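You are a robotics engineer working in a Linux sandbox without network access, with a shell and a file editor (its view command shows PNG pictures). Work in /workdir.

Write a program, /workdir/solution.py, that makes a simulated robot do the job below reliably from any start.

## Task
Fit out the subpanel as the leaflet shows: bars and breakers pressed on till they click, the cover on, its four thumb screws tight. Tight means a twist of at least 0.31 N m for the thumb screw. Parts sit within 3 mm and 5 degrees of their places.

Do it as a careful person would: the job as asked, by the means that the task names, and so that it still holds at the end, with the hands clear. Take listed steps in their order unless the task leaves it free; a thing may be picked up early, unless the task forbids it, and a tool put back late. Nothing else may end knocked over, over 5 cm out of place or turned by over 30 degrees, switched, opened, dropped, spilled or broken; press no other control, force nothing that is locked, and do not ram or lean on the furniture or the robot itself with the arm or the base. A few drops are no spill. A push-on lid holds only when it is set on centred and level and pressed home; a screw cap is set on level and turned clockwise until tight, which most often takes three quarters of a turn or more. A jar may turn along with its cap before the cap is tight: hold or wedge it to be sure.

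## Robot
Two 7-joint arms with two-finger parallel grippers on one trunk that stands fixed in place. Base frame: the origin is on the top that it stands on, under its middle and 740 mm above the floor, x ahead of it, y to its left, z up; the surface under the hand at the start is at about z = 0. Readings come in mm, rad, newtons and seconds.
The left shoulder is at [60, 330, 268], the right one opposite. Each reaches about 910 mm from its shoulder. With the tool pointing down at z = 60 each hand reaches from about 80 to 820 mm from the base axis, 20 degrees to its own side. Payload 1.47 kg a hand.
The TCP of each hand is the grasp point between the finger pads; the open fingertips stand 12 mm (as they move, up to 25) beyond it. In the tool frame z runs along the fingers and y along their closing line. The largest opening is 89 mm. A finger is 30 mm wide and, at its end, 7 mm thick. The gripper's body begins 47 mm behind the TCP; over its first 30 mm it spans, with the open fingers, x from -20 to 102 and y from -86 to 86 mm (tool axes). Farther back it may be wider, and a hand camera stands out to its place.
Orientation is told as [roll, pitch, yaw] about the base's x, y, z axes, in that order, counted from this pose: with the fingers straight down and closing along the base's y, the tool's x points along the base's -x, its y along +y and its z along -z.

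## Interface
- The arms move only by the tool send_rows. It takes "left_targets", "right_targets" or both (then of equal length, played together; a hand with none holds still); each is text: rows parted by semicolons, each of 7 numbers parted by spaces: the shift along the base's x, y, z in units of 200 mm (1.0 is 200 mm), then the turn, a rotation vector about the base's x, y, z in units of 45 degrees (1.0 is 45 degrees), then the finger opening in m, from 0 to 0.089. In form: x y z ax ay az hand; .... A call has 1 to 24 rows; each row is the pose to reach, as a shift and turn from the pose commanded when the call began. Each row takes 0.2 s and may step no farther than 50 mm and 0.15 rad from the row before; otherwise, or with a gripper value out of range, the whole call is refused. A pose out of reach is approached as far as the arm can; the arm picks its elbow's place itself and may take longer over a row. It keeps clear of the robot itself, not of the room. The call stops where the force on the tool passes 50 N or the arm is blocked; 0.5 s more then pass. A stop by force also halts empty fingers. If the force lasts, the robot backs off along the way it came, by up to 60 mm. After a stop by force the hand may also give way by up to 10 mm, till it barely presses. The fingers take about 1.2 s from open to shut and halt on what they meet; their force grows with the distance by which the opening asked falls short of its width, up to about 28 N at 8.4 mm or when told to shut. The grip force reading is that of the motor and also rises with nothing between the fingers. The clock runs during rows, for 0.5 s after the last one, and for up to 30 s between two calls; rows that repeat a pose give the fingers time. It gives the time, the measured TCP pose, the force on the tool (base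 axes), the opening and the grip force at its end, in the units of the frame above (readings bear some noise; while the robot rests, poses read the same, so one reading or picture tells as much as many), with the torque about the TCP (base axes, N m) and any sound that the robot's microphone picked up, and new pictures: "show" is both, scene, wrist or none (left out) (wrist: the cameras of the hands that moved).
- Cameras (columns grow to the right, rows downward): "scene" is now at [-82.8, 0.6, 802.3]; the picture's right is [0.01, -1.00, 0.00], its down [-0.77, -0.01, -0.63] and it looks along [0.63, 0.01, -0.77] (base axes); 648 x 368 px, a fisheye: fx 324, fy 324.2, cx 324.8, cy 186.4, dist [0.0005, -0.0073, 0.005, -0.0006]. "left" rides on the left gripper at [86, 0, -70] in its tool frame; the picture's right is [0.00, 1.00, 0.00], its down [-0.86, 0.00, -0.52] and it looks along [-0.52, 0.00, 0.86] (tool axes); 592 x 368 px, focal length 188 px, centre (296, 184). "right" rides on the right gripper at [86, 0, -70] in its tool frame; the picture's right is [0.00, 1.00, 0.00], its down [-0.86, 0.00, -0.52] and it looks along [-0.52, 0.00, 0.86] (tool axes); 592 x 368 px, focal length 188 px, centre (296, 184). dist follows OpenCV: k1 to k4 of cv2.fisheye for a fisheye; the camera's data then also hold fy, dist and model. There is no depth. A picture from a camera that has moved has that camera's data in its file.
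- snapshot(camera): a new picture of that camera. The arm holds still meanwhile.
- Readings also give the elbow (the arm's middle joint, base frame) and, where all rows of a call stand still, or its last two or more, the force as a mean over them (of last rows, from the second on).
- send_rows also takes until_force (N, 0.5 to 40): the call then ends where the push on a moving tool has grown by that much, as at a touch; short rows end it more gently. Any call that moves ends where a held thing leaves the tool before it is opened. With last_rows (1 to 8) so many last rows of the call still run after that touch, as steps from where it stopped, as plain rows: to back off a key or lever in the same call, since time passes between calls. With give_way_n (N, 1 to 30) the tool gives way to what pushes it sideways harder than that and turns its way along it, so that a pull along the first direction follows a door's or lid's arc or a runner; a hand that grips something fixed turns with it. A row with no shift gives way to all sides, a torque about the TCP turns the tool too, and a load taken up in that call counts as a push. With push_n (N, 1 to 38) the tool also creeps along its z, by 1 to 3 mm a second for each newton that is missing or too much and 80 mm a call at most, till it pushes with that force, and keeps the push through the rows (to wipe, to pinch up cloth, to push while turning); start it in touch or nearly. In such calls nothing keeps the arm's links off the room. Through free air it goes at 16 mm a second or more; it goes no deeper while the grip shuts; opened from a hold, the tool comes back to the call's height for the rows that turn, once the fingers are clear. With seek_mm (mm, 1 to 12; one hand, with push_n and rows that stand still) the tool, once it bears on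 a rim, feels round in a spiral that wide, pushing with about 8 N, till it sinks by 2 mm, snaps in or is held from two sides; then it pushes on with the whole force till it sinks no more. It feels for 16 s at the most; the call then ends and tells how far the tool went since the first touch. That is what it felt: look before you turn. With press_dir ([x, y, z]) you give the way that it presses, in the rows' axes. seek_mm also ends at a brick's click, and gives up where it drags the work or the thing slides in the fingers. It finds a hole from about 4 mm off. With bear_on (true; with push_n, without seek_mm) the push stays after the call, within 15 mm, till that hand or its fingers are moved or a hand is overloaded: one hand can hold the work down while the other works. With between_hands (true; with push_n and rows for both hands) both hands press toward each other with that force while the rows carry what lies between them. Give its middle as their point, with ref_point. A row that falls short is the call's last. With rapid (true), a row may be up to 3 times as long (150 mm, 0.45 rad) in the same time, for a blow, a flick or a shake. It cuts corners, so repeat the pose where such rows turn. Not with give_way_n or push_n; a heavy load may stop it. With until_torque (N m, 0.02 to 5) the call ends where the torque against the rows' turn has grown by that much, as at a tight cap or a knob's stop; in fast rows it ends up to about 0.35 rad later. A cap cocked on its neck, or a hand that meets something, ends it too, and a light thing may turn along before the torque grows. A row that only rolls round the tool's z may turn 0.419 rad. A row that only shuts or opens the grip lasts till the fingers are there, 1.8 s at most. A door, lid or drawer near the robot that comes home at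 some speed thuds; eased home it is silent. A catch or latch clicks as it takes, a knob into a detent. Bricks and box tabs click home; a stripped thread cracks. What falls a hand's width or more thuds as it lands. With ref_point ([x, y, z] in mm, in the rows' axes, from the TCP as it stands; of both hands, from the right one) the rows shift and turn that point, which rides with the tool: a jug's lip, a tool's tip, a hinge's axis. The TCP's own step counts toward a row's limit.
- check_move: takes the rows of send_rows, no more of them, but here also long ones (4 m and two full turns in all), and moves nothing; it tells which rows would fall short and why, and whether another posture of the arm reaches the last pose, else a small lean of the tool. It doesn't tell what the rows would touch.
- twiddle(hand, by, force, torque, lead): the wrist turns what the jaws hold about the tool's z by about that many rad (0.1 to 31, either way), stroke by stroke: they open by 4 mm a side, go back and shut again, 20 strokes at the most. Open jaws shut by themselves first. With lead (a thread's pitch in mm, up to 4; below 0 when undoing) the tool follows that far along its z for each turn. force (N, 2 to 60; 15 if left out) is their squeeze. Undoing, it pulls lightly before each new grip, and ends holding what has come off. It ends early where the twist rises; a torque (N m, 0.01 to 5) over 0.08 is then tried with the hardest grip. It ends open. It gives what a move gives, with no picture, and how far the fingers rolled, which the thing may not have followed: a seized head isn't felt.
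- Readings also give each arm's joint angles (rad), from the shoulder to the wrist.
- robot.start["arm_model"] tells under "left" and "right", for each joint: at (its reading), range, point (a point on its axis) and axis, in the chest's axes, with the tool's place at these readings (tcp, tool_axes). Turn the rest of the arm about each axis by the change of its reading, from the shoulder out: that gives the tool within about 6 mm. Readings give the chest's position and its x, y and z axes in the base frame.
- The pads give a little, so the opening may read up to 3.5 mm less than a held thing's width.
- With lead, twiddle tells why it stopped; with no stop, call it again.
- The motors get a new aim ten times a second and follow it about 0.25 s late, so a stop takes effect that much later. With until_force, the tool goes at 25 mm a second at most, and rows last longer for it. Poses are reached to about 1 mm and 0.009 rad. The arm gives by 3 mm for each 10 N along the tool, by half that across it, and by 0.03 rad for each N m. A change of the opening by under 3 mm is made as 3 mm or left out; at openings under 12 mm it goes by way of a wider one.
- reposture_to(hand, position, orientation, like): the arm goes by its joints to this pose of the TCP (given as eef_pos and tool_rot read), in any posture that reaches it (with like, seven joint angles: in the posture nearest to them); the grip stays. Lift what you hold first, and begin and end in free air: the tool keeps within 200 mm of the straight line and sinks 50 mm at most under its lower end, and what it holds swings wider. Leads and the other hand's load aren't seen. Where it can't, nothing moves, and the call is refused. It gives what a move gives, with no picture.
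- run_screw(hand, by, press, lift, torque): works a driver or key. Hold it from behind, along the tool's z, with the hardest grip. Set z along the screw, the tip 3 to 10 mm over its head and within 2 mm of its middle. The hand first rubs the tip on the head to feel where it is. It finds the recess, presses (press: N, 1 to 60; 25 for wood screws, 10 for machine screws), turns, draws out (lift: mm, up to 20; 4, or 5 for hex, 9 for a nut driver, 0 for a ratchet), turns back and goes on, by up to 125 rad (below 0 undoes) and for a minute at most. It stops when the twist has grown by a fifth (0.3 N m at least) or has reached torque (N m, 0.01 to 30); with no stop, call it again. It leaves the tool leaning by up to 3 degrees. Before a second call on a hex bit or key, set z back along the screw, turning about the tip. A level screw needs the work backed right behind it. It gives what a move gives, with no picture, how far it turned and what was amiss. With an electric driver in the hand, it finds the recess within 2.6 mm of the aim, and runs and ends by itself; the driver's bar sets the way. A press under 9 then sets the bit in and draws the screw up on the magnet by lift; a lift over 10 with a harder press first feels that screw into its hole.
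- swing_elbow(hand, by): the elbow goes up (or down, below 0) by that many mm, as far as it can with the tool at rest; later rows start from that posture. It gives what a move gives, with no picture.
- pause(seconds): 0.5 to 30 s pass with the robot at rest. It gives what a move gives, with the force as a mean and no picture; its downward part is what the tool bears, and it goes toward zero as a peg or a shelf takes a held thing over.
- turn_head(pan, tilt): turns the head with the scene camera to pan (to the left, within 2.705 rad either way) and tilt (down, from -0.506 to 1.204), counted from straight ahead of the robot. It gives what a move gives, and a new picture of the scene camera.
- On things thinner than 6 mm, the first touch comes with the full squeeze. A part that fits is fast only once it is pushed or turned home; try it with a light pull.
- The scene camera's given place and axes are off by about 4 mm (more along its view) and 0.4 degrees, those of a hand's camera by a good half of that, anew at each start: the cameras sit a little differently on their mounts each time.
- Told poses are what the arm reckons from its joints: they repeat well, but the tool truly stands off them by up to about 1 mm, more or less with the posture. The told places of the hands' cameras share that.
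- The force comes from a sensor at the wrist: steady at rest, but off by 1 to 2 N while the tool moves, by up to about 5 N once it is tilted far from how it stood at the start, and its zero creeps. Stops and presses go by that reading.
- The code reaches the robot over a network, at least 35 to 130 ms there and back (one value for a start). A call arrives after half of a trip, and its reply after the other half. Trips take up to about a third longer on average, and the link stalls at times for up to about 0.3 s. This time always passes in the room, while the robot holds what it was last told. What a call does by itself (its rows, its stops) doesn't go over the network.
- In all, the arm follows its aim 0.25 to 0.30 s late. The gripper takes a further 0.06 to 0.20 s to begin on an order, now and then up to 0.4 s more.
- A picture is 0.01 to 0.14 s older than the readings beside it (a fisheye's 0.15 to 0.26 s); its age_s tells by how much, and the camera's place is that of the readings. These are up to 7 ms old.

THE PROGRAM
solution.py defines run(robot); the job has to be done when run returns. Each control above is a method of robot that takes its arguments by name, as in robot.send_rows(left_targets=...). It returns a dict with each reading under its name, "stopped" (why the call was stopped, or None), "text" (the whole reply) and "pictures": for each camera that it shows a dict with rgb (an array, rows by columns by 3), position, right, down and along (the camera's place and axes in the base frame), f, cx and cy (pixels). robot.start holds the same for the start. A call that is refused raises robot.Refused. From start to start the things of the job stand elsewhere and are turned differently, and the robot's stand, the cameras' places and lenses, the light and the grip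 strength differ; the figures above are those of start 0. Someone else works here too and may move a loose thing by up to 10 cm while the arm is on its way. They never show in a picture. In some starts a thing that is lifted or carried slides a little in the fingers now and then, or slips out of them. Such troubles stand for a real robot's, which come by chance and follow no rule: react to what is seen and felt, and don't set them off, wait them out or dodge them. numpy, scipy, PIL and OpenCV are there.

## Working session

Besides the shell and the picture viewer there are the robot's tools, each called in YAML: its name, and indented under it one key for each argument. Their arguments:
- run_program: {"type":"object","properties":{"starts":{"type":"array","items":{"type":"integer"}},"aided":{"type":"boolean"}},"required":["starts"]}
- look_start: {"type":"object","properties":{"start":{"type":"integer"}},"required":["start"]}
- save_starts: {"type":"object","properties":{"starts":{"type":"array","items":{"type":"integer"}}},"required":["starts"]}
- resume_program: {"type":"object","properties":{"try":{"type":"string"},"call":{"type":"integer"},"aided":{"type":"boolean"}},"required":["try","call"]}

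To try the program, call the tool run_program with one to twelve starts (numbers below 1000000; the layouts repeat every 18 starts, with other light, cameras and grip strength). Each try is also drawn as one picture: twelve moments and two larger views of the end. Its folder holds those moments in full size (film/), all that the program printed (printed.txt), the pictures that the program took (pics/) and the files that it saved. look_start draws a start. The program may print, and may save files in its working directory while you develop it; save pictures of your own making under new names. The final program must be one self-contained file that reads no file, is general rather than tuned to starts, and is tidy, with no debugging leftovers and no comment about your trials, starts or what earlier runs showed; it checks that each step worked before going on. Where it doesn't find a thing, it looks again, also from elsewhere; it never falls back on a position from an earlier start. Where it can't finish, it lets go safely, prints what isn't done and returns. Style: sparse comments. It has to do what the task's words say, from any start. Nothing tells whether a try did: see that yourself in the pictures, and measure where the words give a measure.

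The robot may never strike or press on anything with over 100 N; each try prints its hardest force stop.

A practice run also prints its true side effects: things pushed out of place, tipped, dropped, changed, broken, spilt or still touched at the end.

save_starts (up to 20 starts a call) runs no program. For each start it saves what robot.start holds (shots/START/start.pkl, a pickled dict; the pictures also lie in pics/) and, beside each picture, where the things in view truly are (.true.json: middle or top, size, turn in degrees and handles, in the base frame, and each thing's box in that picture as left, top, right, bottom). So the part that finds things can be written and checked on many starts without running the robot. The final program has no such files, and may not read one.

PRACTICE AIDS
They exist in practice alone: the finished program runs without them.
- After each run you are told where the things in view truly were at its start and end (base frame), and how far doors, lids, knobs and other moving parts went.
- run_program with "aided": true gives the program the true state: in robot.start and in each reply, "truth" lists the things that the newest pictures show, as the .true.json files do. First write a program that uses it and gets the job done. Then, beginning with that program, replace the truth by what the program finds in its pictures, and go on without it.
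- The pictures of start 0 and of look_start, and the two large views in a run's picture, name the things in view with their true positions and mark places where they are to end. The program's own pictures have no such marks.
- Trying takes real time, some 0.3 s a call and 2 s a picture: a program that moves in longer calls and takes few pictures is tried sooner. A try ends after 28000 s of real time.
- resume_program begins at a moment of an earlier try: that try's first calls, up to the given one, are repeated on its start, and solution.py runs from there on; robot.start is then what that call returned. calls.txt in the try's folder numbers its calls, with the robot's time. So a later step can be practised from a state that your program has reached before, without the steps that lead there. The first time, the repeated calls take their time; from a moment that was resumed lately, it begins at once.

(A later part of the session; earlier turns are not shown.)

```bash
cd /workdir && cat src/d_view.py src/e_find.py
```

```text
# ---------------------------------------------------------------- pictures

LENS_DOUBT = np.array([3, 3, 5, 0.008, 0.008, 0.008, 0.012, 0.02, 1.5, 1.5])


class View:
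    """A hand camera's picture, with that camera's errors (place, axes, focal length, bulge, centre) and colour gains."""

    def __init__(self, picture, tool, opening, lens, gain):
        self.rgb = np.ascontiguousarray(picture["rgb"])
        self.img = cv2.GaussianBlur(self.rgb.astype(np.float32), (0, 0), 0.6)
        self.vivid = (2 * self.img - self.img.mean(2, keepdims=True))
        self.told = axes(picture["position"], np.array(picture["down"], float), picture["along"])
        self.f = picture["f"]
        self.centre = np.array([picture["cx"], picture["cy"]]) - 0.5
        self.size = self.rgb.shape[:2]
        self.tool, self.opening, self.lens, self.gain = tool, opening, lens, gain
        self.free = self.beside_gripper()

    def camera(self, lens=None):
        lens = self.lens if lens is None else lens
        return self.told @ frame(lens[:3], lens[3:6])

    @property
    def eye(self):
        return self.camera()[:3, 3]

    def within(self, room):
        """The same picture, with another frame as the room."""
        view = copy(self)
        view.told, view.tool = inv(room) @ self.told, inv(room) @ self.tool
        return view

    def project(self, points, lens=None):
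        lens = self.lens if lens is None else lens
        q = apply(inv(self.camera(lens)), points)
        flat = q[..., :2] / np.maximum(q[..., 2:], 5.0)
        bulge = 1 + lens[6] + lens[7] * np.minimum((flat ** 2).sum(-1, keepdims=True), 4)
        return self.centre + lens[8:10] + self.f * flat * bulge

    def rays(self, pixels):
        seen = (np.asarray(pixels, float) - self.centre - self.lens[8:10]) / self.f
        flat = seen
        for _ in range(4):
            flat = seen / (1 + self.lens[6] + self.lens[7] * (flat ** 2).sum(-1, keepdims=True))
        return unit(np.concatenate([flat, np.ones_like(flat[..., :1])], -1) @ self.camera()[:3, :3].T)

    def on_level(self, pixels, z):
        rays = self.rays(pixels)
        return self.eye + rays * ((z - self.eye[2]) / np.minimum(rays[..., 2:], -0.05))

    def beside_gripper(self):
        free = np.ones(self.size, np.uint8)
        tip, half = tip_reach(self.opening), self.opening / 2
        pad = corners((-16, half - 1, tip - 60), (16, half + 6, tip + 1))
        back = corners((-12, half, tip - 60), (12, half + 13, tip - 4))
        link = np.vstack([corners((-16, half, tip - 62), (16, half + 21, tip - 42)),
                          corners((-16, 10, -60), (16, 72 + half / 3, -46))])
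        for part, side in itertools.product((pad, back, link), (1, -1)):
            outline = self.project(apply(self.tool, part * [1, side, 1]))
            cv2.fillConvexPoly(free, cv2.convexHull(np.round(outline).astype(np.int32)), 0)
        free[305:] = 0
        free[:2] = free[:, :2] = free[:, -2:] = 0
        return free

    def beside(self, known, in_box):
        """Where the picture shows none of these things; the box's floor is left open with `in_box`."""
        free = self.free.copy()
        for shape, T in known:
            for hull in [shape.points] if shape is BOX and not in_box else shape.hulls:
                outline = self.project(apply(T, hull)).clip(-2000, 2000)
                cv2.fillConvexPoly(free, cv2.convexHull(np.round(outline).astype(np.int32)), 0)
        return free

    def at(self, image, pixels):
        p = np.asarray(pixels, np.float32)
        flat = p.reshape(-1, 2)
        rows = -(-len(flat) // 1000)
        grid = np.resize(flat, (max(rows, 1), 1000, 2)) if len(flat) else np.zeros((1, 1, 2), np.float32)
        values = cv2.remap(image, grid, None, cv2.INTER_LINEAR, borderMode=cv2.BORDER_CONSTANT)
        return values.reshape((-1,) + image.shape[2:])[:len(flat)].reshape(p.shape[:-1] + image.shape[2:])

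    def shows(self, points):
        return self.at(self.free, self.project(points)) > 0

    def colours(self, points):
        return self.at(self.img, self.project(points)) * self.gain

    def outline(self, shape, T, others):
        """The shape's edge points that show here: indices, pixels, directions, normals and the darker side."""
        index = shape.seen(apply(inv(T), self.eye))
        points = apply(T, shape.rows[index, :3])
        keep = self.shows(points)
        for other, place in others:
            back = inv(place)
            keep[keep] = ~other.hides(apply(back, self.eye), apply(back, points[keep]), -0.5)
        index, points = index[keep], points[keep]
        pixels, ahead, dark = self.project(points + 0.1 * np.array([0 * points, shape.rows[index, 3:6], shape.rows[index, 12:15]]) @ T[:3, :3].T)
        along = unit(ahead - pixels)
        normal = along[:, ::-1] * [1, -1]
        return index, pixels, along, normal, ((dark - pixels) * normal).sum(1)

    @cached_property
    def bank(self):
        """Edge strength by direction: sixteen ways toward the darker side, then the same for either side."""
        root = 40 * np.sqrt(self.vivid.clip(-100) + 200)
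        gx, gy = (cv2.Sobel(root, cv2.CV_32F, *order, scale=1 / 8) for order in ((1, 0), (0, 1)))
        xx, xy, yy, sx, sy = (a.mean(2) for a in (gx * gx, gx * gy, gy * gy, gx, gy))
        either, falling = [], []
        for a in np.arange(8) * np.pi / 8:
            c, s = np.float32([np.cos(a), np.sin(a)])
            power = (c * c * xx + 2 * c * s * xy + s * s * yy).clip(0)
            strength = ramp(np.sqrt(power), 2, 12) * (power / (xx + yy + 0.01)) ** 2
            either.append(strength - 0.7 * cv2.blur(strength, (9, 9)))
            falling.append(c * sx + s * sy < 0)
        signed = [np.where(down == way, e, np.minimum(e, 0)) for way in (True, False) for e, down in zip(either, falling)]
        return (np.array(signed + either + either) * 127).astype(np.int8)

    def edges(self, shape, T, reach, others=()):
        """Pairs the shape's edge points with the picture's edges: indices, pixels, normals, strengths."""
        index, pixels, along, normal, darker = self.outline(shape, T, others)
        steps = np.arange(-np.ceil(reach) - 1, np.ceil(reach) + 1.1, 0.5)
        line = pixels[:, None] + steps[:, None] * normal[:, None]
        profile = sum(self.at(self.vivid, line + k * along[:, None]) for k in (-1, 0, 1)) / 3
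        change = (profile[:, 2:] - profile[:, :-2]) / np.sqrt(0.5 + (profile[:, 2:] + profile[:, :-2]).mean(2, keepdims=True) / 400)
        strength = np.sqrt((change ** 2).mean(2))
        strength[change.sum(2) * darker[:, None] > 1e-6] *= 0.1
        a, b, c = strength[:, :-2], strength[:, 1:-1], strength[:, 2:]
        steps = steps[2:-2]
        merit = np.where((b >= a) & (b > c), b, 0) * np.exp(-0.5 * (steps / (0.7 * reach)) ** 2)
        k, n = merit.argmax(1), np.arange(len(index))
        a, b, c = a[n, k], b[n, k], c[n, k]
        offset = steps[k] + 0.25 * np.clip((a - c) / np.minimum(a - 2 * b + c, -1e-6), -1, 1)
        return index, pixels + offset[:, None] * normal, normal, np.where(merit[n, k] > 0, b, 0)


class Fit(NamedTuple):
    pose: np.ndarray
    match: float
    evidence: float


def align(shape, T, views, span, others=()):
    """Slides a shape over a level grid, `span` mm each way, to where most of its edges find an edge."""
    grid = np.arange(-span, span + 0.1, max(1.5, span / 10))
    slides = np.array(list(itertools.product(grid, grid)))
    total, count = np.zeros(len(slides)), 1e-6
    for view in views:
        index, pixels, _, normal, darker = view.outline(shape, T, others)
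        way = normal * np.where(darker < 0, -1, 1)[:, None]
        layer = np.round(np.arctan2(way[:, 1], way[:, 0]) * 8 / np.pi).astype(int) % 16 + 16 * (abs(darker) < 1e-6)
        points = apply(T, shape.rows[index, :3])
        moved = pixels + np.tensordot(slides, view.project(points + np.eye(2, 3)[:, None]) - pixels, 1)
        u, v = ((moved[..., k] + 0.5).astype(int).clip(0, view.size[1 - k] - 1) for k in (0, 1))
        total += view.bank[layer, v, u] @ shape.rows[index, 16] / 127
        count += shape.rows[index, 16].sum()
    return Fit(shift(*slides[total.argmax()]) @ T, total.max() / count, total.max() - 0.15 * count)


def free_pose(start, dofs):
    """Poses near `start`: shifts x, y, z along the room's axes and turns a, b, c about them, u, v, w about its own."""
    def pose(values):
        v = dict.fromkeys("xyzabcuvw", 0.0) | dict(zip(dofs, values))
        T = about(start, start[:3, 3], frame(turn=np.array([v["a"], v["b"], v["c"]]) / 40))
        return shift(v["x"], v["y"], v["z"]) @ T @ frame(turn=np.array([v["u"], v["v"], v["w"]]) / 40)
    return pose


def fit(shape, start, views, dofs="xyzabc", reaches=(5, 3, 2, 1.5, 1.5), others=(), lens=None, hold=0.05):
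    """Moves a shape till its edges lie on the pictures' edges; `match` is the share of edges that then agree.

    With `lens`, the camera's errors are solved for as well, in place."""
    pose = free_pose(start, dofs)
    n = len(dofs)
    x = np.zeros(n) if lens is None else np.concatenate([np.zeros(n), lens / LENS_DOUBT])
    stiffness = np.concatenate([np.ones(n) * hold, np.full(len(x) - n, 3.0)])

    def misses(x, pairs):
        T = pose(x[:n])
        errors = None if lens is None else x[n:] * LENS_DOUBT
        return np.concatenate([((view.project(apply(T, shape.rows[index, :3]), errors) - pixels) * normal).sum(1)
                               for view, (index, pixels, normal, _) in zip(views, pairs)])

    for reach in reaches:
        pairs = [view.edges(shape, pose(x[:n]), reach, others) for view in views]
        strength = np.concatenate([pair[3] for pair in pairs])
        if len(strength) < 8:
            return Fit(start, 0.0, 0.0)
        weight = np.concatenate([shape.rows[pair[0], 16] for pair in pairs])
        trust = weight * np.clip((strength - 2) / 12, 0, 1)
        r = misses(x, pairs)
        if len(x):
            J = np.column_stack([(misses(x + d, pairs) - r) / 0.01 for d in 0.01 * np.eye(len(x))])
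            dx = np.zeros(len(x))
            for scale in (0.6, 0.4, 0.3):
                w = trust / (1 + ((r + J @ dx) / (scale * reach)) ** 2) ** 2
                dx = -np.linalg.solve(J.T @ (J * w[:, None]) + np.diag(stiffness), J.T @ (w * r) + stiffness * x)
            x, r = x + dx, r + J @ dx
        if lens is not None:
            lens[:] = x[n:] * LENS_DOUBT
    match = float((trust * np.exp(-0.5 * (r / 0.7) ** 2)).sum() / weight.sum())
    return Fit(pose(x[:n]), match, (match - 0.4) * weight.sum())



# ---------------------------------------------------------------- finding things

def chroma(rgb):
    rgb = rgb + 8
    return np.log(rgb[..., 0] / rgb[..., 1]), np.log(rgb[..., 2] / rgb[..., 1]), rgb.mean(-1)


def tone(rgb, name):
    """How well colours fit a material, from 0 to 1."""
    red, blue, light = chroma(rgb)
    plain = ramp(red, -0.09, -0.02) * ramp(red, 0.35, 0.25) * ramp(blue, -0.24, -0.14) * ramp(blue, 0.25, 0.15)
    return {"plain": lambda: plain,
            "grey": lambda: plain * ramp(light, 80, 120) * ramp(red - blue, 0.27, 0.18),
            "white": lambda: plain * ramp(light, 130, 180) * ramp(red - blue, 0.2, 0.1),
            "black": lambda: np.maximum(plain * ramp(light, 135, 90), ramp(light, 45, 30)),
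            "wood": lambda: ramp(red, -0.04, 0.02) * ramp(red, 0.35, 0.25) * ramp(red - blue, 0.16, 0.26) * ramp(light, 60, 90),
            "mat": lambda: ramp(red, 0.0, -0.06) * ramp(blue, 0.0, -0.08),
            "red": lambda: ramp(red, 0.3, 0.6) * ramp(blue, -0.4, -0.28),
            "green": lambda: ramp(red, -0.22, -0.45) * ramp(blue, 0, -0.15),
            "blue": lambda: ramp(blue, 0.15, 0.35),
            "copper": lambda: ramp(red - blue, 0.2, 0.6)}[name]().astype(np.float32)


def shade(shape, T, views, solid, name):
    """How well one solid of a shape shows that material."""
    hull = apply(T, shape.hulls[solid])
    if len(shape.hulls) == 1:
        # A bar's sides mirror what it lies on, so only its upper face tells.
        hull = hull[np.argsort(hull @ (T[:3, :3] @ np.round(T[2, :3] / abs(T[2, :3]).max() * 0.5001)))[4:]]
    points = np.vstack([hull.mean(0) + k * (hull - hull.mean(0)) for k in (0.25, 0.5, 0.75)])
    values = np.concatenate([tone(view.colours(points), name)[view.shows(points)] for view in views])
    return float(values.mean()) if len(values) else 0.0


class Plan:
    """A picture laid flat on one level, with the things already known blanked out."""

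    def __init__(self, view, level, step, known=(), in_box=False):
        self.step = step
        half = int(1.3 * (view.eye[2] - level) / step)
        grid = np.arange(-half, half + 1) * step
        self.points = np.dstack([*np.meshgrid(grid + view.eye[0], grid + view.eye[1]), np.full((len(grid),) * 2, level)])
        free = view.beside(known, in_box)
        self.shown = view.shows(self.points).astype(np.float32)
        self.open = (view.at(free, view.project(self.points)) > 0) & (self.points[..., 0] > 320) & (self.points[..., 0] < 790)
        self.rgb = view.colours(self.points).astype(np.float32)

    def tones(self, *names):
        return np.dstack([tone(self.rgb, name) * self.shown for name in names])

    def mean(self, image, size):
        return cv2.blur(image, tuple(int(v / self.step / 2) * 2 + 1 for v in size), borderType=cv2.BORDER_CONSTANT)

    def ring(self, image, inner, outer):
        a, b = np.prod(inner), np.prod(outer)
        return (self.mean(image, outer) * b - self.mean(image, inner) * a) / (b - a)

    def peaks(self, layers, measure, yaws, apart, least, most):
        """The best places and yaws for `measure`, which rates a pattern lying along x at each place."""
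        n = len(layers)
        best, turned = np.zeros((n, n), np.float32), np.zeros((n, n))
        for yaw in yaws:
            turn = cv2.getRotationMatrix2D(((n - 1) / 2,) * 2, float(yaw), 1)
            score = measure(*cv2.split(cv2.warpAffine(layers, turn, (n, n))))
            score = cv2.warpAffine(score, turn, (n, n), flags=cv2.INTER_LINEAR | cv2.WARP_INVERSE_MAP)
            turned[score > best] = yaw
            best = np.maximum(best, score)
        best *= self.open
        found = []
        while len(found) < most and best.max() > least:
            row, column = np.unravel_index(best.argmax(), best.shape)
            found.append((float(best[row, column]), self.points[row, column], turned[row, column]))
            cv2.circle(best, (int(column), int(row)), int(apart / self.step), 0, -1)
        return found


def best_fit(shape, guesses, views, span, dofs, reaches=(4, 3, 2, 1.5, 1.5), others=(), keep=3, hold=0.05):
    rough = sorted((align(shape, T, views, span, others) for T in guesses), key=lambda f: -f.evidence)
    fine = [fit(shape, f.pose, views, dofs, reaches, others, hold=hold) for f in rough[:keep]]
    return max(fine, key=lambda f: f.evidence, default=Fit(np.eye(4), 0.0, 0.0))


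def balance(view, box):
< truncated lines 290-333 >
....ring(wood, 2 * BOARD_HALF + 8, 2 * BOARD_HALF + 45)
        for _, at, yaw in plan.peaks(plan.tones("wood", "black"), measure, range(-45, 46, 3), 20, 0.3, 3):
            guesses.append(frame(at * [1, 1, 0]) @ spin(Z, yaw))
    found = best_fit(BOARD, guesses, views, 20, "xyc", (8, 6, 4, 3, 2, 1.5), known)
    return found.pose if found.match > 0.28 else None


def seeds(kind, view, known, in_box=False):
    """Places in a picture where a part of this kind may be: (score, point on the line of sight, yaw)."""
    grounds = [BOARD] + [COVER] * in_box + [BOX] * (in_box and kind not in BAR_PLACES)
    known = [(shape, T) for shape, T in known if shape not in grounds]
    if kind == "screw":
        plan = Plan(view, 22, 2, known, in_box)

        def measure(black):
            return plan.mean(black, (16, 16)) - 0.8 * plan.ring(black, (36, 36), (50, 50))
        return plan.peaks(plan.tones("black"), measure, [0], 22, 0.25, 8)
    if kind in BAR_PLACES:
        plan = Plan(view, 22, 2, known, in_box)
        vivid = 2 * plan.rgb - plan.rgb.mean(2, keepdims=True)
        metal = (1 - plan.tones("mat", "wood").max(2)) * ramp(plan.rgb.mean(2), 35, 60)

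        def measure(*layers):
            image, metal, free = np.dstack(layers[:3]), layers[3], cv2.erode(layers[4], np.ones((3, 3)))
            gx, gy = (np.linalg.norm(cv2.Sobel(image, -1, *order), axis=2) for order in ((1, 0), (0, 1)))
            side = cv2.dilate(plan.mean(ramp(gy - 1.5 * gx, 15, 120) * free, (80, 2)), np.ones((3, 1)))
            end = cv2.dilate(plan.mean(ramp(gx - gy, 15, 120) * free, (2, 10)), np.ones((1, 9)))
            sides = np.minimum(np.roll(side, 4, 0), np.roll(side, -4, 0))
            ends = np.roll(end, 22, 1) + np.roll(end, -22, 1)
            return sides * (0.3 + 0.35 * ends) * (0.2 + 0.8 * plan.mean(metal * free, (84, 10)))
        layers = np.dstack([vivid, metal, plan.open]).astype(np.float32)
        return plan.peaks(layers, measure, range(0, 180, 4), 25, 0.08, 4)
    plan = Plan(view, 68, 2, known, in_box)
    wide = 2 * SHAPES[kind].hulls[2][:, 1].max()

    def measure(colour, black):
        return (plan.mean(colour, (44, wide)) - plan.ring(colour, (56, wide + 12), (76, wide + 32))
                + 0.3 * plan.ring(black, (46, wide), (72, wide)) * (plan.mean(colour, (44, wide)) > 0.2))

    def bulk(colour, black):
        return 0.3 * plan.mean((black + colour) * plan.open, (40, 40)) * ramp(plan.mean(black * plan.open, (40, 40)), 0.1, 0.3)
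    layers = plan.tones(kind, "black")
    return plan.peaks(layers, measure, range(0, 180, 15), 30, 0.25, 5) + plan.peaks(layers, bulk, [0], 50, 0.18, 0 if in_box else 1)


def rests_at(kind, view, point, yaw, levels, usual):
    """Resting poses of a part that would show at this point of a picture: the usual ones, or all of them."""
    shape, ray, level = SHAPES[kind], point - view.eye, np.eye(4)
    around = [spin(Z, yaw + a) for a in range(0, 360, 15)]
    if kind in BAR_PLACES:
        along = spin(Z, yaw)[:3, 0]
        poses = [shift(z=z) @ axes((0, 0, 0), along, Z) for z in levels]
        for rise in (-0.6, -0.4, -0.2, 0.2, 0.4, 0.6):
            y = unit(along + rise * ray / ray[2])
            poses.append(resting(shape, axes((0, 0, 0), y, Z - y * y[2])))
        if not usual:
            poses = [shift(z=z) @ resting(shape, a @ spin(X, 90)) for a in around[:6] for z in levels]
    elif kind == "screw":
        turns = [level, spin(Y, 180)] + [a @ spin(Y, tilt) for a in around[::3] for tilt in (56, 90)]
        poses = [shift(z=z) @ resting(shape, turn) for turn in turns for z in levels]
        poses += [shift(z=z - SHANK) for z in levels if z > SHANK]
    else:
        rests = [level] if usual else [spin(X, 90), spin(X, -90), spin(Y, 90), spin(Y, -90)]
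        poses = [shift(z=z) @ resting(shape, a @ rest) for a in around for rest in rests for z in levels]
    middle = shape.hulls[2 if kind in COLOURS else 0].mean(0)
    return [frame(view.eye + ray * (apply(T, middle)[2] - view.eye[2]) / ray[2] - apply(T, middle)) @ T for T in poses]


def squared_up(kind, T, levels):
    """The pose stood square on the nearest level, where it nearly is so."""
    shape = SHAPES[kind]
    k = abs(T[2, :3]).argmax()
    up = T[:3, k] * np.sign(T[2, k])
    if angle(up, Z) > 10 or (kind == "screw" and k != 2):
        return None
    T = about(T, shape.middle(T), frame(turn=unit(np.cross(up, Z)) * angle(up, Z) * DEG))
    sunk = [0, SHANK, BOX_TOP + COVER_THICK - SCREW_REST] if kind == "screw" and T[2, 2] > 0 else [0]
    gaps = np.subtract.outer(levels, sunk).ravel() - apply(T, shape.points)[:, 2].min()
    gap = gaps[abs(gaps).argmin()]
    return shift(z=gap) @ T if abs(gap) < 3 else None


def settle(kind, poses, views, span, others, levels, guess=None):
    """The best of these poses after fitting; the part is taken to tilt only where the pictures insist."""
    shape = SHAPES[kind]
    if kind == "screw" and guess is not None and guess[2, 2] > 0.99 and guess[2, 3] > BOX_TOP - SHANK:
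        standing = fit(shape, guess, views, "xyz", (4, 3, 2, 1.5, 1.5), others)
        if standing.match > 0.5 and norm((standing.pose - guess)[:3, 3]) < 5:
            return standing
    if kind in BAR_PLACES:
        found = best_fit(BARE_BAR, poses, views, span, "xyzcu", others=others, keep=4)
        rolls = [found.pose @ about(np.eye(4), shape.centre, spin(Y, roll)) for roll in (0, 90, 180, 270)]
        fits = [fit(shape, T, views, "xyzabc", (2, 2, 1.5, 1.5), others) for T in rolls]
        # On end, its faces look much alike: it is taken to face as it was set down.
        stood = guess is not None and abs(guess[2, 1]) > 0.9
        found = max(fits, key=lambda f: f.evidence + 30 * (stood and angle(f.pose[:3, 2], guess[:3, 2]) < 30))
    else:
        found = best_fit(shape, poses, views, span, "xyzc", others=others, keep=5, hold=(0.05, 0.05, 6 if kind == "screw" else 1, 0.05))
        if found.match < 0.3:
            return found
        tilted = fit(shape, found.pose, views, "xyzabc", (3, 2, 1.5, 1.5), others)
        found = tilted if tilted.match > found.match + (0.06 if kind == "screw" else 0.02) else found
    square = squared_up(kind, found.pose, levels)
    if square is None:
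        return found
    square = fit(shape, square, views, "xyc", (2, 2, 1.5, 1.5), others)
    return square if square.match > found.match - 0.1 else found


def plausible(kind, found, views, others):
    shape = SHAPES[kind]
    points = apply(found.pose, shape.points)
    core = apply(found.pose, shape.hulls[0].mean(0) + 0.6 * (shape.hulls[0] - shape.hulls[0].mean(0)))
    if not -5 < points[:, 2].min() < 90 or any(other.holds(apply(inv(T), core), -1).mean() > 0.2 for other, T in others):
        return False
    if kind in BAR_PLACES:
        copper, wood, mat = (shade(shape, found.pose, views, 0, name) for name in ("copper", "wood", "mat"))
        return wood + mat < 0.65 and (copper > 0.35) == (kind == "copper")
    if kind == "screw":
        return shade(shape, found.pose, views, 0, "black") > 0.5
    face_down = found.pose[2, 2] < -0.3 and found.match > 0.48
    return (face_down or shade(shape, found.pose, views, 2, kind) > 0.12) and shade(shape, found.pose, views, 1, "black") > 0.25


def nearby(known, point):
    return [(shape, T) for shape, T in known if norm((T[:3, 3] - point)[:2]) < 100 + abs(shape.points).max()]


def find_parts(kind, count, views, known, levels_at, guess=None, in_box=False):
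    """Up to `count` fits of loose parts of this kind; `guess` is a pose to try first."""
    shape, found = SHAPES[kind], []
    marks = sorted(((*seed, view) for view in views for seed in seeds(kind, view, known, in_box)), key=lambda seed: -seed[0])
    marks = marks[:6 + 4 * count]
    if guess is not None:
        marks.insert(0, (np.inf, apply(guess, shape.hulls[2 if kind in COLOURS else 0].mean(0)), heading(guess[:3, 1]), views[0]))
    for usual, (score, point, yaw, view) in itertools.product((True, False)[:1 + (kind != "screw")], marks):
        sure = [f.pose for f in found if f.match > 0.58]
        if len(sure) >= count:
            break
        if any(shape.hides(apply(inv(T), view.eye), apply(inv(T), [2 * point - view.eye]), 4)[0] for T in sure):
            continue
        near = sorted((v for v in views if v.shows(point)), key=lambda v: norm(v.eye - point))[:3 if count > 1 else 4]
        others, levels = nearby(known, point), levels_at(point)
        poses = rests_at(kind, view, point, yaw, levels, usual) + [guess] * (score == np.inf)
        best = settle(kind, poses, near, 9 if kind == "screw" else 16, others, levels, guess) if near else Fit(np.eye(4), 0.0, 0.0)
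        expected = guess is not None and norm(shape.middle(best.pose) - shape.middle(guess)) < 6
        if best.match > (0.38 if expected else 0.42 if kind == "screw" else 0.5) and plausible(kind, best, near, others):
            rivals = [f for f in found if norm(shape.middle(f.pose) - shape.middle(best.pose)) < 22]
            if all(f.match < best.match for f in rivals):
                found = [f for f in found if all(f is not rival for rival in rivals)] + [best]
    return sorted(found, key=lambda f: -f.match)[:count]


class Signs:
    """What in a picture speaks for or against a breaker of some colour, given the things already known."""

    def __init__(self, view, colour, known, relief):
        self.view, self.shape = view, SHAPES[colour]
        slope = view.on_level(np.dstack(np.meshgrid(*map(np.arange, view.size[::-1]))), 0) - view.eye
        self.ground = np.zeros(view.size, np.float32)
        for z in np.arange(2, 96, 2):
            self.ground[relief.height[relief.cells(view.eye + slope * (1 - z / view.eye[2]))] >= z] = z
        self.ground[view.free == 0] = np.inf
        weight = np.where(view.beside([thing for thing in known if thing[0] is not BOARD], True), 1, 0.1)
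        tones = [2 * tone(view.img * view.gain, name) - 1 for name in ("black", colour)]
        self.tones = np.array([np.minimum(tones[0], weight / 2), 3 * np.minimum(tones[1], weight)])
        self.bank = np.array([cv2.dilate(layer.astype(np.int16), np.ones((3, 3))) for layer in view.bank[16:24]]) / 127

    def lookup(self, points):
        pixels = self.view.project(points)
        u, v = ((pixels[..., k] + 0.5).astype(int).clip(0, self.view.size[1 - k] - 1) for k in (0, 1))
        return pixels, u, v, points[..., 2] > self.ground[v, u] - 2

    def rate(self, poses, edges):
        """How well the colours fit each pose and, with that weight, the edges."""
        eye = unit(np.einsum("ni,nij->nj", self.view.eye - poses[:, :3, 3], poses[:, :3, :3]) - self.shape.centre)
        points, normals, coloured = self.shape.skin
        _, u, v, shown = self.lookup(apply_all(poses, points))
        score = 4 * (self.tones[coloured, v, u] * shown * (eye @ normals.T).clip(0)).mean(1)
        if edges:
            rows = self.shape.rows[::2]
            one, other = eye @ rows[:, 6:9].T, eye @ rows[:, 9:12].T
            pixels, u, v, shown = self.lookup(apply_all(poses, rows[:, :3]))
            along = self.view.project(apply_all(poses, rows[:, :3] + rows[:, 3:6])) - pixels
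            layer = np.round(np.arctan2(-along[..., 0], along[..., 1]) * 8 / np.pi).astype(int) % 8
            shown &= (one * other < 0) | ((one > 0) & (other > 0) & (rows[:, 15] > 0))
            score += 2.5 * edges * ((self.bank[layer, v, u] - 0.15) * shown).mean(1)
        return score


def find_tumbled(colour, views, known, point):
    """A breaker in any attitude near a point: random poses are laid on the known things, and the best ones refined."""
    shape, relief, chance = SHAPES[colour], Relief(known), np.random.default_rng(0)
    signs = [Signs(view, colour, known, relief) for view in views]

    def placed(turns, middles):
        poses = np.tile(np.eye(4), (len(middles), 1, 1))
        poses[:, :3, :3], poses[:, :3, 3] = turns, middles - turns @ shape.centre
        return poses

    def sunk(poses):
        points = apply_all(poses, shape.skin[0][::3])
        return relief.height[relief.cells(points)] - points[..., 2]

    def rate(poses, edges):
        depth = sunk(poses)
        return np.mean([s.rate(poses, edges) for s in signs], 0) - 2 * (depth > 2).mean(1) + 0.01 * (depth.max(1) + 4).clip(None, 0)

    def best(poses, scores, count):
        """The best poses, but only a few that are alike."""
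        order = np.argsort(-scores)[:4 * count]
        marks = apply_all(poses[order], shape.centre + 30 * np.eye(3)).reshape(len(order), -1)
        alike = np.tril(cdist(marks, marks) < 30, -1).sum(1)
        return poses[order[np.argsort(0.03 * alike.clip(0, 20) - scores[order])[:count]]]

    poses = placed(Rotation.from_quat(chance.normal(size=(24000, 4))).as_matrix(), point + chance.uniform(-80, 80, (24000, 3)))
    poses[:, 2, 3] += np.quantile(sunk(poses), 0.96, 1)
    scores = np.concatenate([rate(some, 0) for some in np.split(poses, 12)])
    for keep, step in zip((600, 400, 300, 200, 150, 100, 80, 60, 50, 40), (9, 7, 6, 5, 4, 3, 2.5, 2, 1.5, 1)):
        brood = 3000 // keep
        parents = np.repeat(best(poses, scores, keep), brood, 0)
        steps = chance.normal(0, step, (len(parents), 6))
        steps[::brood] = 0
        turns = Rotation.from_rotvec(steps[:, 3:] / 35).as_matrix() @ parents[:, :3, :3]
        poses = placed(turns, apply_all(parents, shape.centre[None])[:, 0] + 0.7 * steps[:, :3])
        scores = rate(poses, ramp(step, 8, 4))
        fittest = brood * np.arange(keep) + scores.reshape(keep, brood).argmax(1)
        poses, scores = poses[fittest], scores[fittest]
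    others = nearby(known, point)
    fits = [fit(shape, T @ spin(Z, flip), views, "xyzabc", (4, 3, 2, 1.5, 1.5), others) for T in best(poses, scores, 14) for flip in (0, 180)]
    merits = 0.5 * rate(np.array([f.pose for f in fits]), 0) + [f.match for f in fits]
    found = fits[merits.argmax()]
    return [found] if merits.max() > 0.48 and plausible(colour, found, views, others) else []


def in_hand(kind, grasp, view):
    """The tool's pose on a held part, as the picture shows it; the part can only slide down or turn between the pads."""
    line = view.tool[:3, 1]
    room = axes(apply(view.tool, (tip_reach(view.opening) - 4) * Z), line, line * line[2] - Z)
    shape, views, start = SHAPES[kind], [view.within(room)], inv(room) @ view.tool @ inv(grasp)
    dofs, turns = ("xz", [0]) if kind == "screw" else ("xzb", [0, -10, 10])

    def merit(slide, turn):
        T = shift(z=slide) @ spin(Y, turn) @ start
        seen = fit(shape, T, views, dofs, (3, 2, 1.5, 1.5), hold=[8, 1 if slide else 8, 4][:len(dofs)])
        aside, down = (seen.pose @ inv(start))[[0, 2], 3]
        return seen.match - 0.02 * aside ** 2 - 0.02 * min(abs(down), 3) - 0.08 * bool(turn), seen.pose
    best, pose = max((merit(slide, turn) for slide, turn in itertools.product((0, 3, 5, 7), turns)), key=lambda pair: pair[0])
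    return inv(room @ pose) @ view.tool if best > 0.3 else grasp
```

```bash
cd /workdir && sed -n 78,128p src/e_find.py && cat src/f_hand.py
```

```text
def best_fit(shape, guesses, views, span, dofs, reaches=(4, 3, 2, 1.5, 1.5), others=(), keep=3, hold=0.05):
    rough = sorted((align(shape, T, views, span, others) for T in guesses), key=lambda f: -f.evidence)
    fine = [fit(shape, f.pose, views, dofs, reaches, others, hold=hold) for f in rough[:keep]]
    return max(fine, key=lambda f: f.evidence, default=Fit(np.eye(4), 0.0, 0.0))


def balance(view, box):
    """Sets a camera's colour gains so that the box's posts come out grey."""
    posts = apply(box, [(x + a, y + b, BOX_TOP) for x, y in SCREW_HOLES for a in (-8, 8) for b in (-8, 8)])
    grey = np.median(view.colours(posts[view.shows(posts)]), 0)
    view.gain *= grey.mean() / grey


def find_box(view):
    """Looks for the dark slot block in its grey tray; the box's x points away from the copper stabs."""
    plan = Plan(view, 15, 3)
    red, blue, light = chroma(plan.rgb)
    layers = np.dstack([ramp(light, 100, 60), ramp(np.hypot(red, blue), 0.35, 0.2)]) * plan.shown[..., None]

    def measure(dark, dull):
        return plan.mean(dark, (70, 250)) - plan.ring(dark, (95, 275), (170, 300)) + plan.mean(dull, (190, 320)) - 1
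    marks = plan.peaks(layers.astype(np.float32), measure, range(0, 180, 4), 100, 0.05, 3)
    guesses = [frame(at * [1, 1, 0]) @ spin(Z, yaw + more) for _, at, yaw in marks for more in range(-8, 9, 2)]
    found = best_fit(BOX, guesses, [view], 36, "xyc")
    if found.match < 0.5:
        return None
    stabs = np.array([(x, (n - 4.5) * SLOT_PITCH + y, 18) for n in range(10) for x in (-29, -25, -21) for y in (-2, 0, 2)])
    return max((found.pose, found.pose @ spin(Z, 180)), key=lambda T: tone(view.colours(apply(T, stabs)), "copper").sum())


def find_cover(views, known, level=20, guesses=()):
    guesses = list(guesses)
    for view in views:
        plan = Plan(view, level, 3, known)

        def measure(grey):
            return (plan.ring(grey, (60, 270), (190, 320)) - 0.5 * plan.mean(grey, (36, 240))
                    - plan.ring(grey, (215, 345), (250, 380)))
        guesses += [frame(at) @ spin(Z, yaw) for _, at, yaw in plan.peaks(plan.tones("grey"), measure, range(0, 180, 3), 40, 0.2, 2)]
    found = best_fit(COVER, guesses, views, 15, "xyzabc", (10, 8, 6, 4, 3, 2, 1.5), known)
    return found.pose if found.match > 0.5 else None


def find_board(views, known):
    """The board, with its x toward the row of screw holes."""
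    guesses = []
    for view in views:
        plan = Plan(view, BOARD_TOP, 3)

        def measure(wood, black):


# ---------------------------------------------------------------- hands

UPPER_ARM, FOREARM, WRIST = np.array([(52.5, 0, 293), (-77.5, 0, 342.5), (-76, 0, 246.8)])
CLEAR = 104.0  # everything on the table stays under this height
STILL = (0, 0, 0)


class Trouble(Exception):
    """A step did not go as planned."""


class Slipped(Trouble):
    """A held thing has left the fingers."""


@cache
def finger_points(width, opening):
    """The room that the fingers sweep between two openings, in the tool's frame."""
    tip = tip_reach(width)
    one = np.vstack([surface((-15, width / 2, tip - 9), (15, opening / 2 + 7.3, tip), 3.8),
                     surface((-15, width / 2, tip - 40), (15, opening / 2 + 13, tip - 9), 5)])
    return np.vstack([one, one * [1, -1, 1]])


@cache
def body_points(opening):
    tip, link, knuckle = tip_reach(opening), opening / 2 + 26, 54 + 0.38 * opening
    blocks = [((-12, -link, tip - 53), (12, link, tip - 42), 10), ((-10, -knuckle, -75), (10, knuckle, tip - 56), 12),
              ((-23, -53, -90), (23, 53, -46), 12), ((-33, -54, -190), (33, 54, -90), 22),
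              ((60, -17, -100), (103, 17, -64), 12), ((-56, -20, -119), (-33, 20, -82), 14),
              ((-50, -50, -300), (50, 50, -190), 34)]
    return np.vstack([surface(*block) for block in blocks])


class Hand:
    def __init__(self, robot, name, shared):
        self.robot, self.name, self.shared = robot, name, shared
        self.side = 1 if name == "left" else -1
        self.shoulder = np.array([60.0, 330.0 * self.side, 268.0])
        self.mirror = np.resize([-self.side, 1], 7)
        # Rolling the upper arm turns the shoulder's housing away from the leaflet's stand.
        self.swivel = 22 * DEG * self.side
        self.lens, self.gain = np.zeros(len(LENS_DOUBT)), np.ones(3)
        self.asked = 89.0
        self.load, self.width = np.zeros((0, 3)), 0.0

    def call(self, control, **arguments):
        try:
            reply = getattr(self.robot, control)(**arguments)
        except self.robot.Refused as why:
            raise Trouble(f"{control} was refused: {why}")
        self.shared.update(reply)
        heard = "".join(line for line in reply["text"].splitlines() if line.startswith("heard"))
        self.shared["latched"] += heard.count("snap") + heard.count("click") - heard.count("pop")
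        return reply

    @property
    def pose(self):
        turn = Rotation.from_euler("xyz", self.shared[self.name + "_tool_rot"]).as_rotvec()
        return frame(self.shared[self.name + "_eef_pos"], turn) @ spin(Y, 180)

    @property
    def at(self):
        return self.pose[:3, 3]

    @property
    def opening(self):
        return self.shared[self.name + "_opening"]

    @property
    def force(self):
        return np.array(self.shared[self.name + "_ft_force"], float)

    @property
    def joints(self):
        return np.array(self.shared[self.name + "_joint angles"]) / DEG * self.mirror

    def posture(self, poses):
        """For tool poses, with the elbow up: the wrist's place and the joint angles in degrees."""
        x, z = poses[..., :3, 0], poses[..., :3, 2]
        wrist = foot = poses[..., :3, 3] - WRIST[2] * z
        kink = np.arctan2(UPPER_ARM[0], UPPER_ARM[2]) - np.arctan2(FOREARM[0], FOREARM[2])
        for _ in range(7):
            way = wrist - self.shoulder
            elbow = np.pi + kink - corner(norm(UPPER_ARM), norm(FOREARM), np.linalg.norm(way, axis=-1))
            ahead = UPPER_ARM[0] + FOREARM[0] * np.cos(elbow) + FOREARM[2] * np.sin(elbow)
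            along = UPPER_ARM[2] - FOREARM[0] * np.sin(elbow) + FOREARM[2] * np.cos(elbow)
            reach = np.hypot(way[..., 0], way[..., 1])
            aside = np.arcsin((ahead * np.sin(self.swivel) / reach).clip(-1, 1))
            pan = np.arctan2(way[..., 1], way[..., 0]) - aside
            shoulder = np.arctan2(reach * np.cos(aside), way[..., 2]) - np.arctan2(ahead * np.cos(self.swivel), along)
            out = blend(X, Y, pan)
            upper = blend(Z, out, shoulder)
            front = blend(blend(out, -Z, shoulder), np.cross(Z, out), self.swivel)
            forearm = blend(upper, front, elbow)
            offset = unit(forearm - z * dot(forearm, z)[..., None])
            wrist = foot + WRIST[0] * offset
        roll, bend = turn_about(forearm, np.cross(upper, front), np.cross(forearm, z)), np.arccos(dot(forearm, z).clip(-1, 1))
        return wrist, np.stack([pan, shoulder, 0 * pan + self.swivel, elbow, roll, bend, turn_about(z, offset, x)], -1) / DEG

    def tool_at(self, joints):
        T = frame(self.shoulder)
        for axis, degrees, link in zip((Z, Y) * 4, joints, (0, 0, UPPER_ARM, FOREARM, 0, WRIST, 0)):
            T = T @ spin(axis, degrees) @ frame(link)
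        return T @ spin(Z, 180)

    def strain(self, poses):
        """Above 1 where a joint would be near its limit, or the upper arm or the wrist near the leaflet's stand."""
        wrist, joints = self.posture(poses)
        pan, shoulder, _, elbow, roll, bend, twist = np.moveaxis(joints, -1, 0)
        stoop = 1 + (shoulder - np.interp(-self.side * pan, [5, 20, 35, 55], [44, 49, 50, 56])) / 150
        low = (stand_height(wrist[..., 0] - 110) + 70) / np.maximum(wrist[..., 2], 1)
        return np.max([stoop, 1 + (52 - elbow) / 200, elbow / 155, abs(roll) / 105, abs(bend - 82) / 60, abs(twist) / 148, low], 0)

    def within_reach(self, T):
        inward = unit((self.shoulder - T[:3, 3]) * [1, 1, 0])
        poses = np.array([frame(k * inward) @ T for k in range(0, 200, 10)])
        return poses[self.strain(poses).clip(0.98).argmin()]

    def move(self, control, **arguments):
        """Tells why a moving call was stopped, if it was."""
        stopped = self.call(control, **arguments)["stopped"]
        if len(self.load) and ("left the tool" in (stopped or "") or self.opening < 0.5 * self.width):
            self.load = self.load[:0]
            raise Slipped("it slipped out of the fingers")
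        if "arm was blocked" in (stopped or ""):
            self.call("swing_elbow", hand=self.name, by=80)
            raise Trouble(f"the {self.name} arm met something")
        return stopped

    def rows(self, shifts, opening=None, **options):
        self.asked = self.asked if opening is None else float(np.clip(opening, 0, 89))
        text = ";".join(" ".join(f"{v:.6f}" for v in (*np.array(way) / 200, *STILL, self.asked / 1000)) for way in shifts)
        return self.move("send_rows", **{self.name + "_targets": text}, **options)

    def slide(self, way, step=25.0, opening=None, **options):
        n = int(np.clip(np.ceil(norm(way) / step), 1, 24))
        return self.rows([np.array(way, float) * (i + 1) / n for i in range(n)], opening, **options)

    def ease_to(self, height, step=2.0, force=4.0):
        """Goes gently down or up till the TCP is at this height; tells whether it met something first."""
        way = height - self.at[2]
        legs = int(np.ceil(abs(way) / (24 * step)))
        return any(self.slide(way / legs * Z, step, until_force=force) for _ in range(legs))

    def swing(self, T):
        """Goes straight by the joints to a pose, in the planned posture."""
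        turn = Rotation.from_matrix((T @ spin(Y, 180))[:3, :3]).as_euler("xyz")
        like = self.posture(T)[1] * self.mirror * DEG
        stopped = self.move("reposture_to", hand=self.name, position=list(T[:3, 3]), orientation=list(turn), like=list(like))
        if stopped or norm(self.at - T[:3, 3]) > 4:
            raise Trouble(f"the {self.name} hand does not get to {np.round(T[:3, 3])}")

    def too_low(self, T):
        """By how much a pose has to be lifted for the gripper and its load to be above everything."""
        return max(0, CLEAR - apply(T, np.vstack([finger_points(0, 40), body_points(60), self.load]))[:, 2].min())

    def rise(self, step=25.0):
        if self.too_low(self.pose) > 3:
            self.slide(self.too_low(self.pose) * Z, step)

    def travel(self, T, opening=None):
        """Goes up, over everything and carefully down to a pose."""
        self.rise()
        above = shift(z=self.too_low(T)) @ T
        for _ in range(4):
            poses = [self.tool_at(joints) for joints in np.linspace(self.joints, self.posture(above)[1], 11)]
            dip = max(map(self.too_low, poses))
            if dip < 6:
                break
            self.swing(shift(z=dip + 10) @ poses[5])
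        self.swing(above)
        if opening is not None and abs(opening - self.asked) > 1:
            self.grip(opening)
        if above[2, 3] - T[2, 3] > 3 and self.ease_to(T[2, 3], 5, 6):
            raise Trouble(f"the {self.name} hand met something on its way down")

    def unwind(self):
        """Takes the arm to its waiting place, with the elbow up and the wrist in the middle of its range."""
        if self.at[2] < 320:
            self.slide((0, 0, 330 - self.at[2]), 40)
        self.swing(pointing_down((450, 330 * self.side, 330), 180))

    def park(self):
        T = pointing_down((420, 470 * self.side, 280), 150 * self.side)
        if norm(self.at - T[:3, 3]) > 20:
            self.travel(T)

    def press(self, lowest, most=46.0):
        """Presses down in steps till a click is heard; the arm's sideways creep under load is steered against."""
        out, rest, latched = unit((self.at - self.shoulder) * [1, 1, 0]), self.force, self.shared["latched"]
        for _ in range(16):
            load = self.force - rest
            if self.shared["latched"] > latched or self.force[2] > most - 1.5 or self.at[2] < lowest:
                break
            depth = min(5.0, 0.6 * (most - self.force[2]))
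            if self.slide(-depth * (Z + 0.27 * out * (load[2] > 1)) + 0.2 * load * [1, 1, 0]):
                break

    def seek(self):
        self.rows([STILL] * 2, push_n=5, seek_mm=3, press_dir=[0, 0, -1])

    def grip(self, opening):
        self.rows([STILL], opening)

    def hold(self, shape, grasp):
        self.load, self.width = apply(inv(grasp), shape.points), self.opening

    def release(self, opening):
        self.load = self.load[:0]
        self.grip(opening)

    def look(self):
        picture = self.call("snapshot", camera=self.name)["pictures"][self.name]
        return View(picture, self.pose, self.opening, self.lens, self.gain)
```

```bash
cd /workdir && cat src/g_plan.py
```

```text
# ---------------------------------------------------------------- planning grasps

MARGINS = (0.5, 1.5, 3.0, 5.0, 8.0)
CROWDING = np.array([np.inf, 30, 12, 4, 1, 0])
MOST_LEAN, MOST_SLOPE, MOST_DROP = 68, 28, 16.0
AWKWARD = 240


class Relief:
    """The height of things, seen from above on a millimetre grid."""

    CORNER, SIZE = np.array([100, -1000]), np.array([800, 2000])

    def __init__(self, things):
        self.height = np.zeros(self.SIZE, np.float32)
        self.height += stand_height(self.CORNER[0] + np.arange(self.SIZE[0]))[:, None]
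        for shape, T in things:
            for (normals, offsets), hull in zip(shape.solids, shape.hulls):
                cells = self.cells(apply(T, hull))
                window = tuple(slice(c.min(), c.max() + 1) for c in cells)
                xy = np.moveaxis(np.mgrid[window], 0, -1) + self.CORNER
                normals = normals @ T[:3, :3].T
                up = np.where(abs(normals[:, 2]) < 1e-6, 1e-6, normals[:, 2])
                z = (offsets + normals @ T[:3, 3] - xy @ normals[:, :2].T) / up
                top, bottom = z[..., up > 0].min(-1), z[..., up < 0].max(-1)
                self.height[window] = np.maximum(self.height[window], np.where(top > bottom, top, 0))

    def cells(self, points):
        return tuple((points[..., k] - self.CORNER[k] + 0.5).astype(int).clip(0, self.SIZE[k] - 1) for k in (0, 1))

    @cached_property
    def layers(self):
        discs = [cv2.getStructuringElement(cv2.MORPH_ELLIPSE, (2 * int(margin) + 1,) * 2) for margin in MARGINS]
        return [cv2.dilate(self.height, disc) + margin / 2 for disc, margin in zip(discs, MARGINS)]

    def margins_kept(self, poses, points):
        placed = apply_all(poses, points)
        cells = self.cells(placed)
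        return sum((placed[..., 2] > layer[cells]).all(1).astype(int) for layer in self.layers)

    def crowding(self, poses, width, opening):
        """A cost for how near the gripper comes to things on its way straight down to these poses."""
        fingers = self.margins_kept(poses, finger_points(width, opening))
        return np.where(self.margins_kept(poses, body_points(opening)) >= 4, CROWDING[fingers], np.inf)

    def levels(self, point):
        """The heights of the main flat faces around a point."""
        row, column = self.cells(np.asarray(point))
        patch = self.height[max(row - 40, 0):row + 41, max(column - 40, 0):column + 41]
        heights, counts = np.unique(patch.round(1), return_counts=True)
        return [float(heights[k]) for k in np.argsort(-counts)[:3] if counts[k] > 150] or [0.0]

    @cached_property
    def flats(self):
        return sum(cv2.distanceTransform((abs(self.height - level) < 1).astype(np.uint8), cv2.DIST_L2, 3) for level in (0, BOARD_TOP))

    def room(self, points):
        """How far the surface stays flat and low around each point."""
        return self.flats[self.cells(points)]


class Part:
    def __init__(self, kind, pose, sure=True):
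        self.kind, self.shape, self.pose, self.sure = kind, SHAPES[kind], pose, sure
        self.failed, self.doubted = [], False

    @property
    def middle(self):
        return self.shape.middle(self.pose)

    @property
    def turns_needed(self):
        """How many quarter turns in the fingers it takes to stand it upright."""
        tilt = angle(self.pose[:3, 2], Z)
        if tilt < 45:
            return 0
        return 1 if (abs(self.pose[2, 1]) > 0.7 if self.kind in BAR_PLACES else tilt < 135) else 2

    def is_at(self, goal):
        turned = self.kind in COLOURS and angle(self.pose[:3, 0], goal[:3, 0]) > 6
        way = self.pose[:3, 3] - goal[:3, 3]
        return norm(way[:2]) < 2.5 and abs(way[2]) < 4.5 and angle(self.pose[:3, 2], Z) < 10 and not turned

    def pinches(self):
        """Where it can be pinched: point, closing line, width and a cost, in its own frame."""
        if self.kind == "screw":
            level = heading(np.cross(self.pose[2, :3], Z))
            height, width = (3.5, 5) if self.turns_needed == 2 else (21.5, 25)
            return [((0, 0, height), spin(Z, level + a)[:3, 0], width, 0) for a in range(0, 180, 15)] + [((0, 0, 14.1), Z, 28, 10)]
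        if self.kind in BAR_PLACES:
            return [((0, y, 5.8), line, 12, abs(y) / 8) for y in (0, -17, 17, -34, 34) for line in (X, Z)]
        wide = round(2 * self.shape.hulls[2][:, 1].max())
        sides = [((x, 0, z), Y, wide, 6) for x, z in ((0, 50), (0, 26), (-24, 26), (24, 26))]
        upright = [((-14, 0, 27.8), Z, 56, 15), ((-32, 0, 19.9), Z, 40, 18), ((32, 0, 19.9), Z, 40, 18)]
        return [((0, 0, 47), X, 44, 0), ((0, 0, 53), X, 44, 25), ((0, 0, 26), X, 73, 8)] + sides + upright

    def grasps(self):
        """Sets of tool poses in its frame that differ in how deep and how far aside they take it: poses, costs, width."""
        aside, bite = np.array(list(itertools.product((0, -4, 4, -8, 8, -12, 12), (3, 4, 5, 7)))).T
        for point, line, width, cost in self.pinches():
            if abs(90 - angle(self.pose[:3, :3] @ line, Z)) > MOST_SLOPE:
                continue
            offsets = np.array([shift(x, 0, z - tip_reach(width)) for x, z in zip(aside, bite)])
            for side, turn in itertools.product((1, -1), np.arange(0, 360, 7.5)):
                along = spin(line, turn)[:3, :3] @ (X if line[2] else Z)
                if angle(self.pose[:3, :3] @ along, -Z) < MOST_LEAN:
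                    yield axes(point, side * line, along) @ offsets, cost + (aside / 4) ** 2 + 2 * (7 - bite), width

    def rests(self, turns):
        """Its resting attitudes that are this many quarter turns from upright."""
        if self.kind == "screw":
            rolls = range(0, 180, 30) if self.turns_needed == 2 else [heading(self.pose[2, :2]) + 180]
            return [[], [spin(Y, 90) @ spin(Z, -roll) for roll in rolls], [spin(Y, 180)]][turns]
        about_x, about_y = ([spin(axis, a) for a in (90, -90)] for axis in (X, Y))
        return ([[np.eye(4)], about_x, about_y] if self.kind in BAR_PLACES else [[np.eye(4)], about_x + about_y, []])[turns]


class Move(NamedTuple):
    cost: float
    hand: Hand
    grasp: np.ndarray
    width: float
    opening: float
    target: np.ndarray
    release: float


def effort(hand, poses, lift, leaning=1.0):
    """A cost for leaning the tool and stretching the arm, at these poses and `lift` above them."""
    lean, slope = np.arccos(-poses[..., 2, 2].clip(-1, 1)) / DEG, np.arcsin(abs(poses[..., 2, 1]).clip(0, 1)) / DEG
    cost = np.where((lean < MOST_LEAN) & (slope < MOST_SLOPE), leaning * ((lean / 15) ** 2 + ramp(lean, 2, 6)) + (slope / 8) ** 2, np.inf)
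    some = np.isfinite(cost)
    strain = np.maximum(hand.strain(poses[some]), hand.strain(shift(z=lift) @ poses[some]))
    cost[some] += np.where(strain > 1.06, np.inf, np.interp(strain, [0.85, 1, 1.002, 1.06], [0, 6, 150, 250]))
    return cost


def roomiest(relief, poses, width, openings):
    """For each pose, the cost of the best opening, and that opening; `openings` maps extra widths to their own costs."""
    costs = np.array([relief.crowding(poses, width, width + more) + extra for more, extra in openings.items()])
    return costs.min(0), width + np.array(list(openings))[costs.argmin(0)]


def clearance(relief, T, move):
    """How far above a pose the tool has to stop for the fingers to stay off the things beside it."""
    lifts = np.arange(-3, MOST_DROP + 5, 0.5)
    kept = relief.margins_kept(np.array([shift(z=lift) @ T for lift in lifts]), finger_points(move.width, move.release))
    return lifts[(kept >= 2).argmax()] + 0.7


def plan_move(hand, part, targets, extras, here, there, limit):
    """The cheapest grasp, under `limit`, with which this hand takes a part to one of the target poses."""
    sets = list(part.grasps())
    if not sets or not len(targets):
        return None
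    lifts = [CLEAR - apply(T, part.shape.points)[:, 2].min() for T in (part.pose, targets[0])]
    central = np.array([poses[1] for poses, _, _ in sets])
    picking = effort(hand, part.pose @ central, lifts[0])
    for T in part.failed:
        picking += 20 * np.exp(-((part.pose @ central - T)[:, :3, :3] ** 2).sum((1, 2)) / 0.4)
    putting = effort(hand, targets @ central[:, None], lifts[1], 2.5 if part.kind == "screw" else 1.2) + extras
    bounds = picking + putting.min(1) + [costs.min() for _, costs, _ in sets]
    own, best = Relief([(part.shape, part.pose)]), None
    for k in np.argsort(bounds):
        if bounds[k] >= limit:
            break
        grasps, costs, width = sets[k]
        picks = part.pose @ grasps
        usual, wide = (np.where(own.margins_kept(picks, np.vstack([finger_points(gap, gap), body_points(width)])) >= 2, 0, np.inf)
                       for gap in (width + 12, min(width + 32, 88)))
        crowding, openings = roomiest(here, picks, width, {12: usual, 6: usual + 6, min(32, 88 - width): wide + 30})
        clear = [not part.shape.holds(apply(grasp, finger_points(width + 2, width + 6)), 0.5).any() for grasp in grasps]
        costs = np.where(clear, picking[k] + costs + crowding, np.inf)
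        for t in np.argsort(putting[k])[:10]:
            some = np.flatnonzero(costs + putting[k, t] < limit)
            if len(some):
                crowding, releases = roomiest(there, targets[t] @ grasps[some], width, {10: 0, 5: 2})
                totals = costs[some] + putting[k, t] + crowding
                g = totals.argmin()
                if totals[g] < limit:
                    limit = totals[g]
                    best = Move(limit, hand, grasps[some[g]], width, openings[some[g]], targets[t], releases[g])
    return best


def pushes(hand, shape, pose, lengths, spread, fixed, relief):
    """Ways to slide a thing over the table, clear of `fixed`, with shut fingertips: cost, first tool pose and travel."""
    points, middle = apply(pose, shape.points), shape.middle(pose)
    low, high = points.min(0), points.max(0)
    core = np.mgrid[tuple(slice(a, b, 3) for a, b in zip(low, high))].reshape(3, -1).T
    core = core[shape.holds(apply(inv(pose), core), -1.5)]
    for length, turn in itertools.product(lengths, (0, 180, 90, 270, 45, 135, 225, 315)[:8 if spread == 1 else 4]):
        way = spin(Z, heading(pose[:3, 1]) + turn)[:3, 0]
        slides = np.arange(0, length + 6, 5)[:, None] * way
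        swept = core + slides[:, None]
        blocked = (fixed.height[fixed.cells(swept)] > np.maximum(core[:, 2], stand_height(swept[..., 0] - 1)) + 1).any()
        if blocked or middle[0] + length * way[0] > max(680, middle[0] + 5):
            continue
        choices = []
        for (yaw, half, asides), height in itertools.product(((0, 15, (0, -3, 3, -5, 5)), (90, 13, (0, -6, 6, -11, 11))), (0.3, 0.5)):
            behind = middle + (dot(points - middle, way).min() - half - 5) * way
            behind[2] = low[2] + height * min(high[2] - low[2], 26)
            for aside, flip, lean in itertools.product(asides, (0, 180), (0, -11, 11, -22, 22)):
                T = frame(behind + spread * aside * np.cross(Z, way)) @ spin(way, lean) @ pointing_down(tip_reach(0) * Z, heading(way) + yaw + flip)
                poses = np.array([frame(slide) @ T for slide in slides[::2]])
                choices.append(((relief.crowding(poses, 0, 0) + effort(hand, poses, CLEAR)).max() + abs(aside) + 8 * height, T))
        cost, T = min(choices, key=lambda choice: choice[0])
        if cost < np.inf:
            yield cost + length / 3, T, length * way
```

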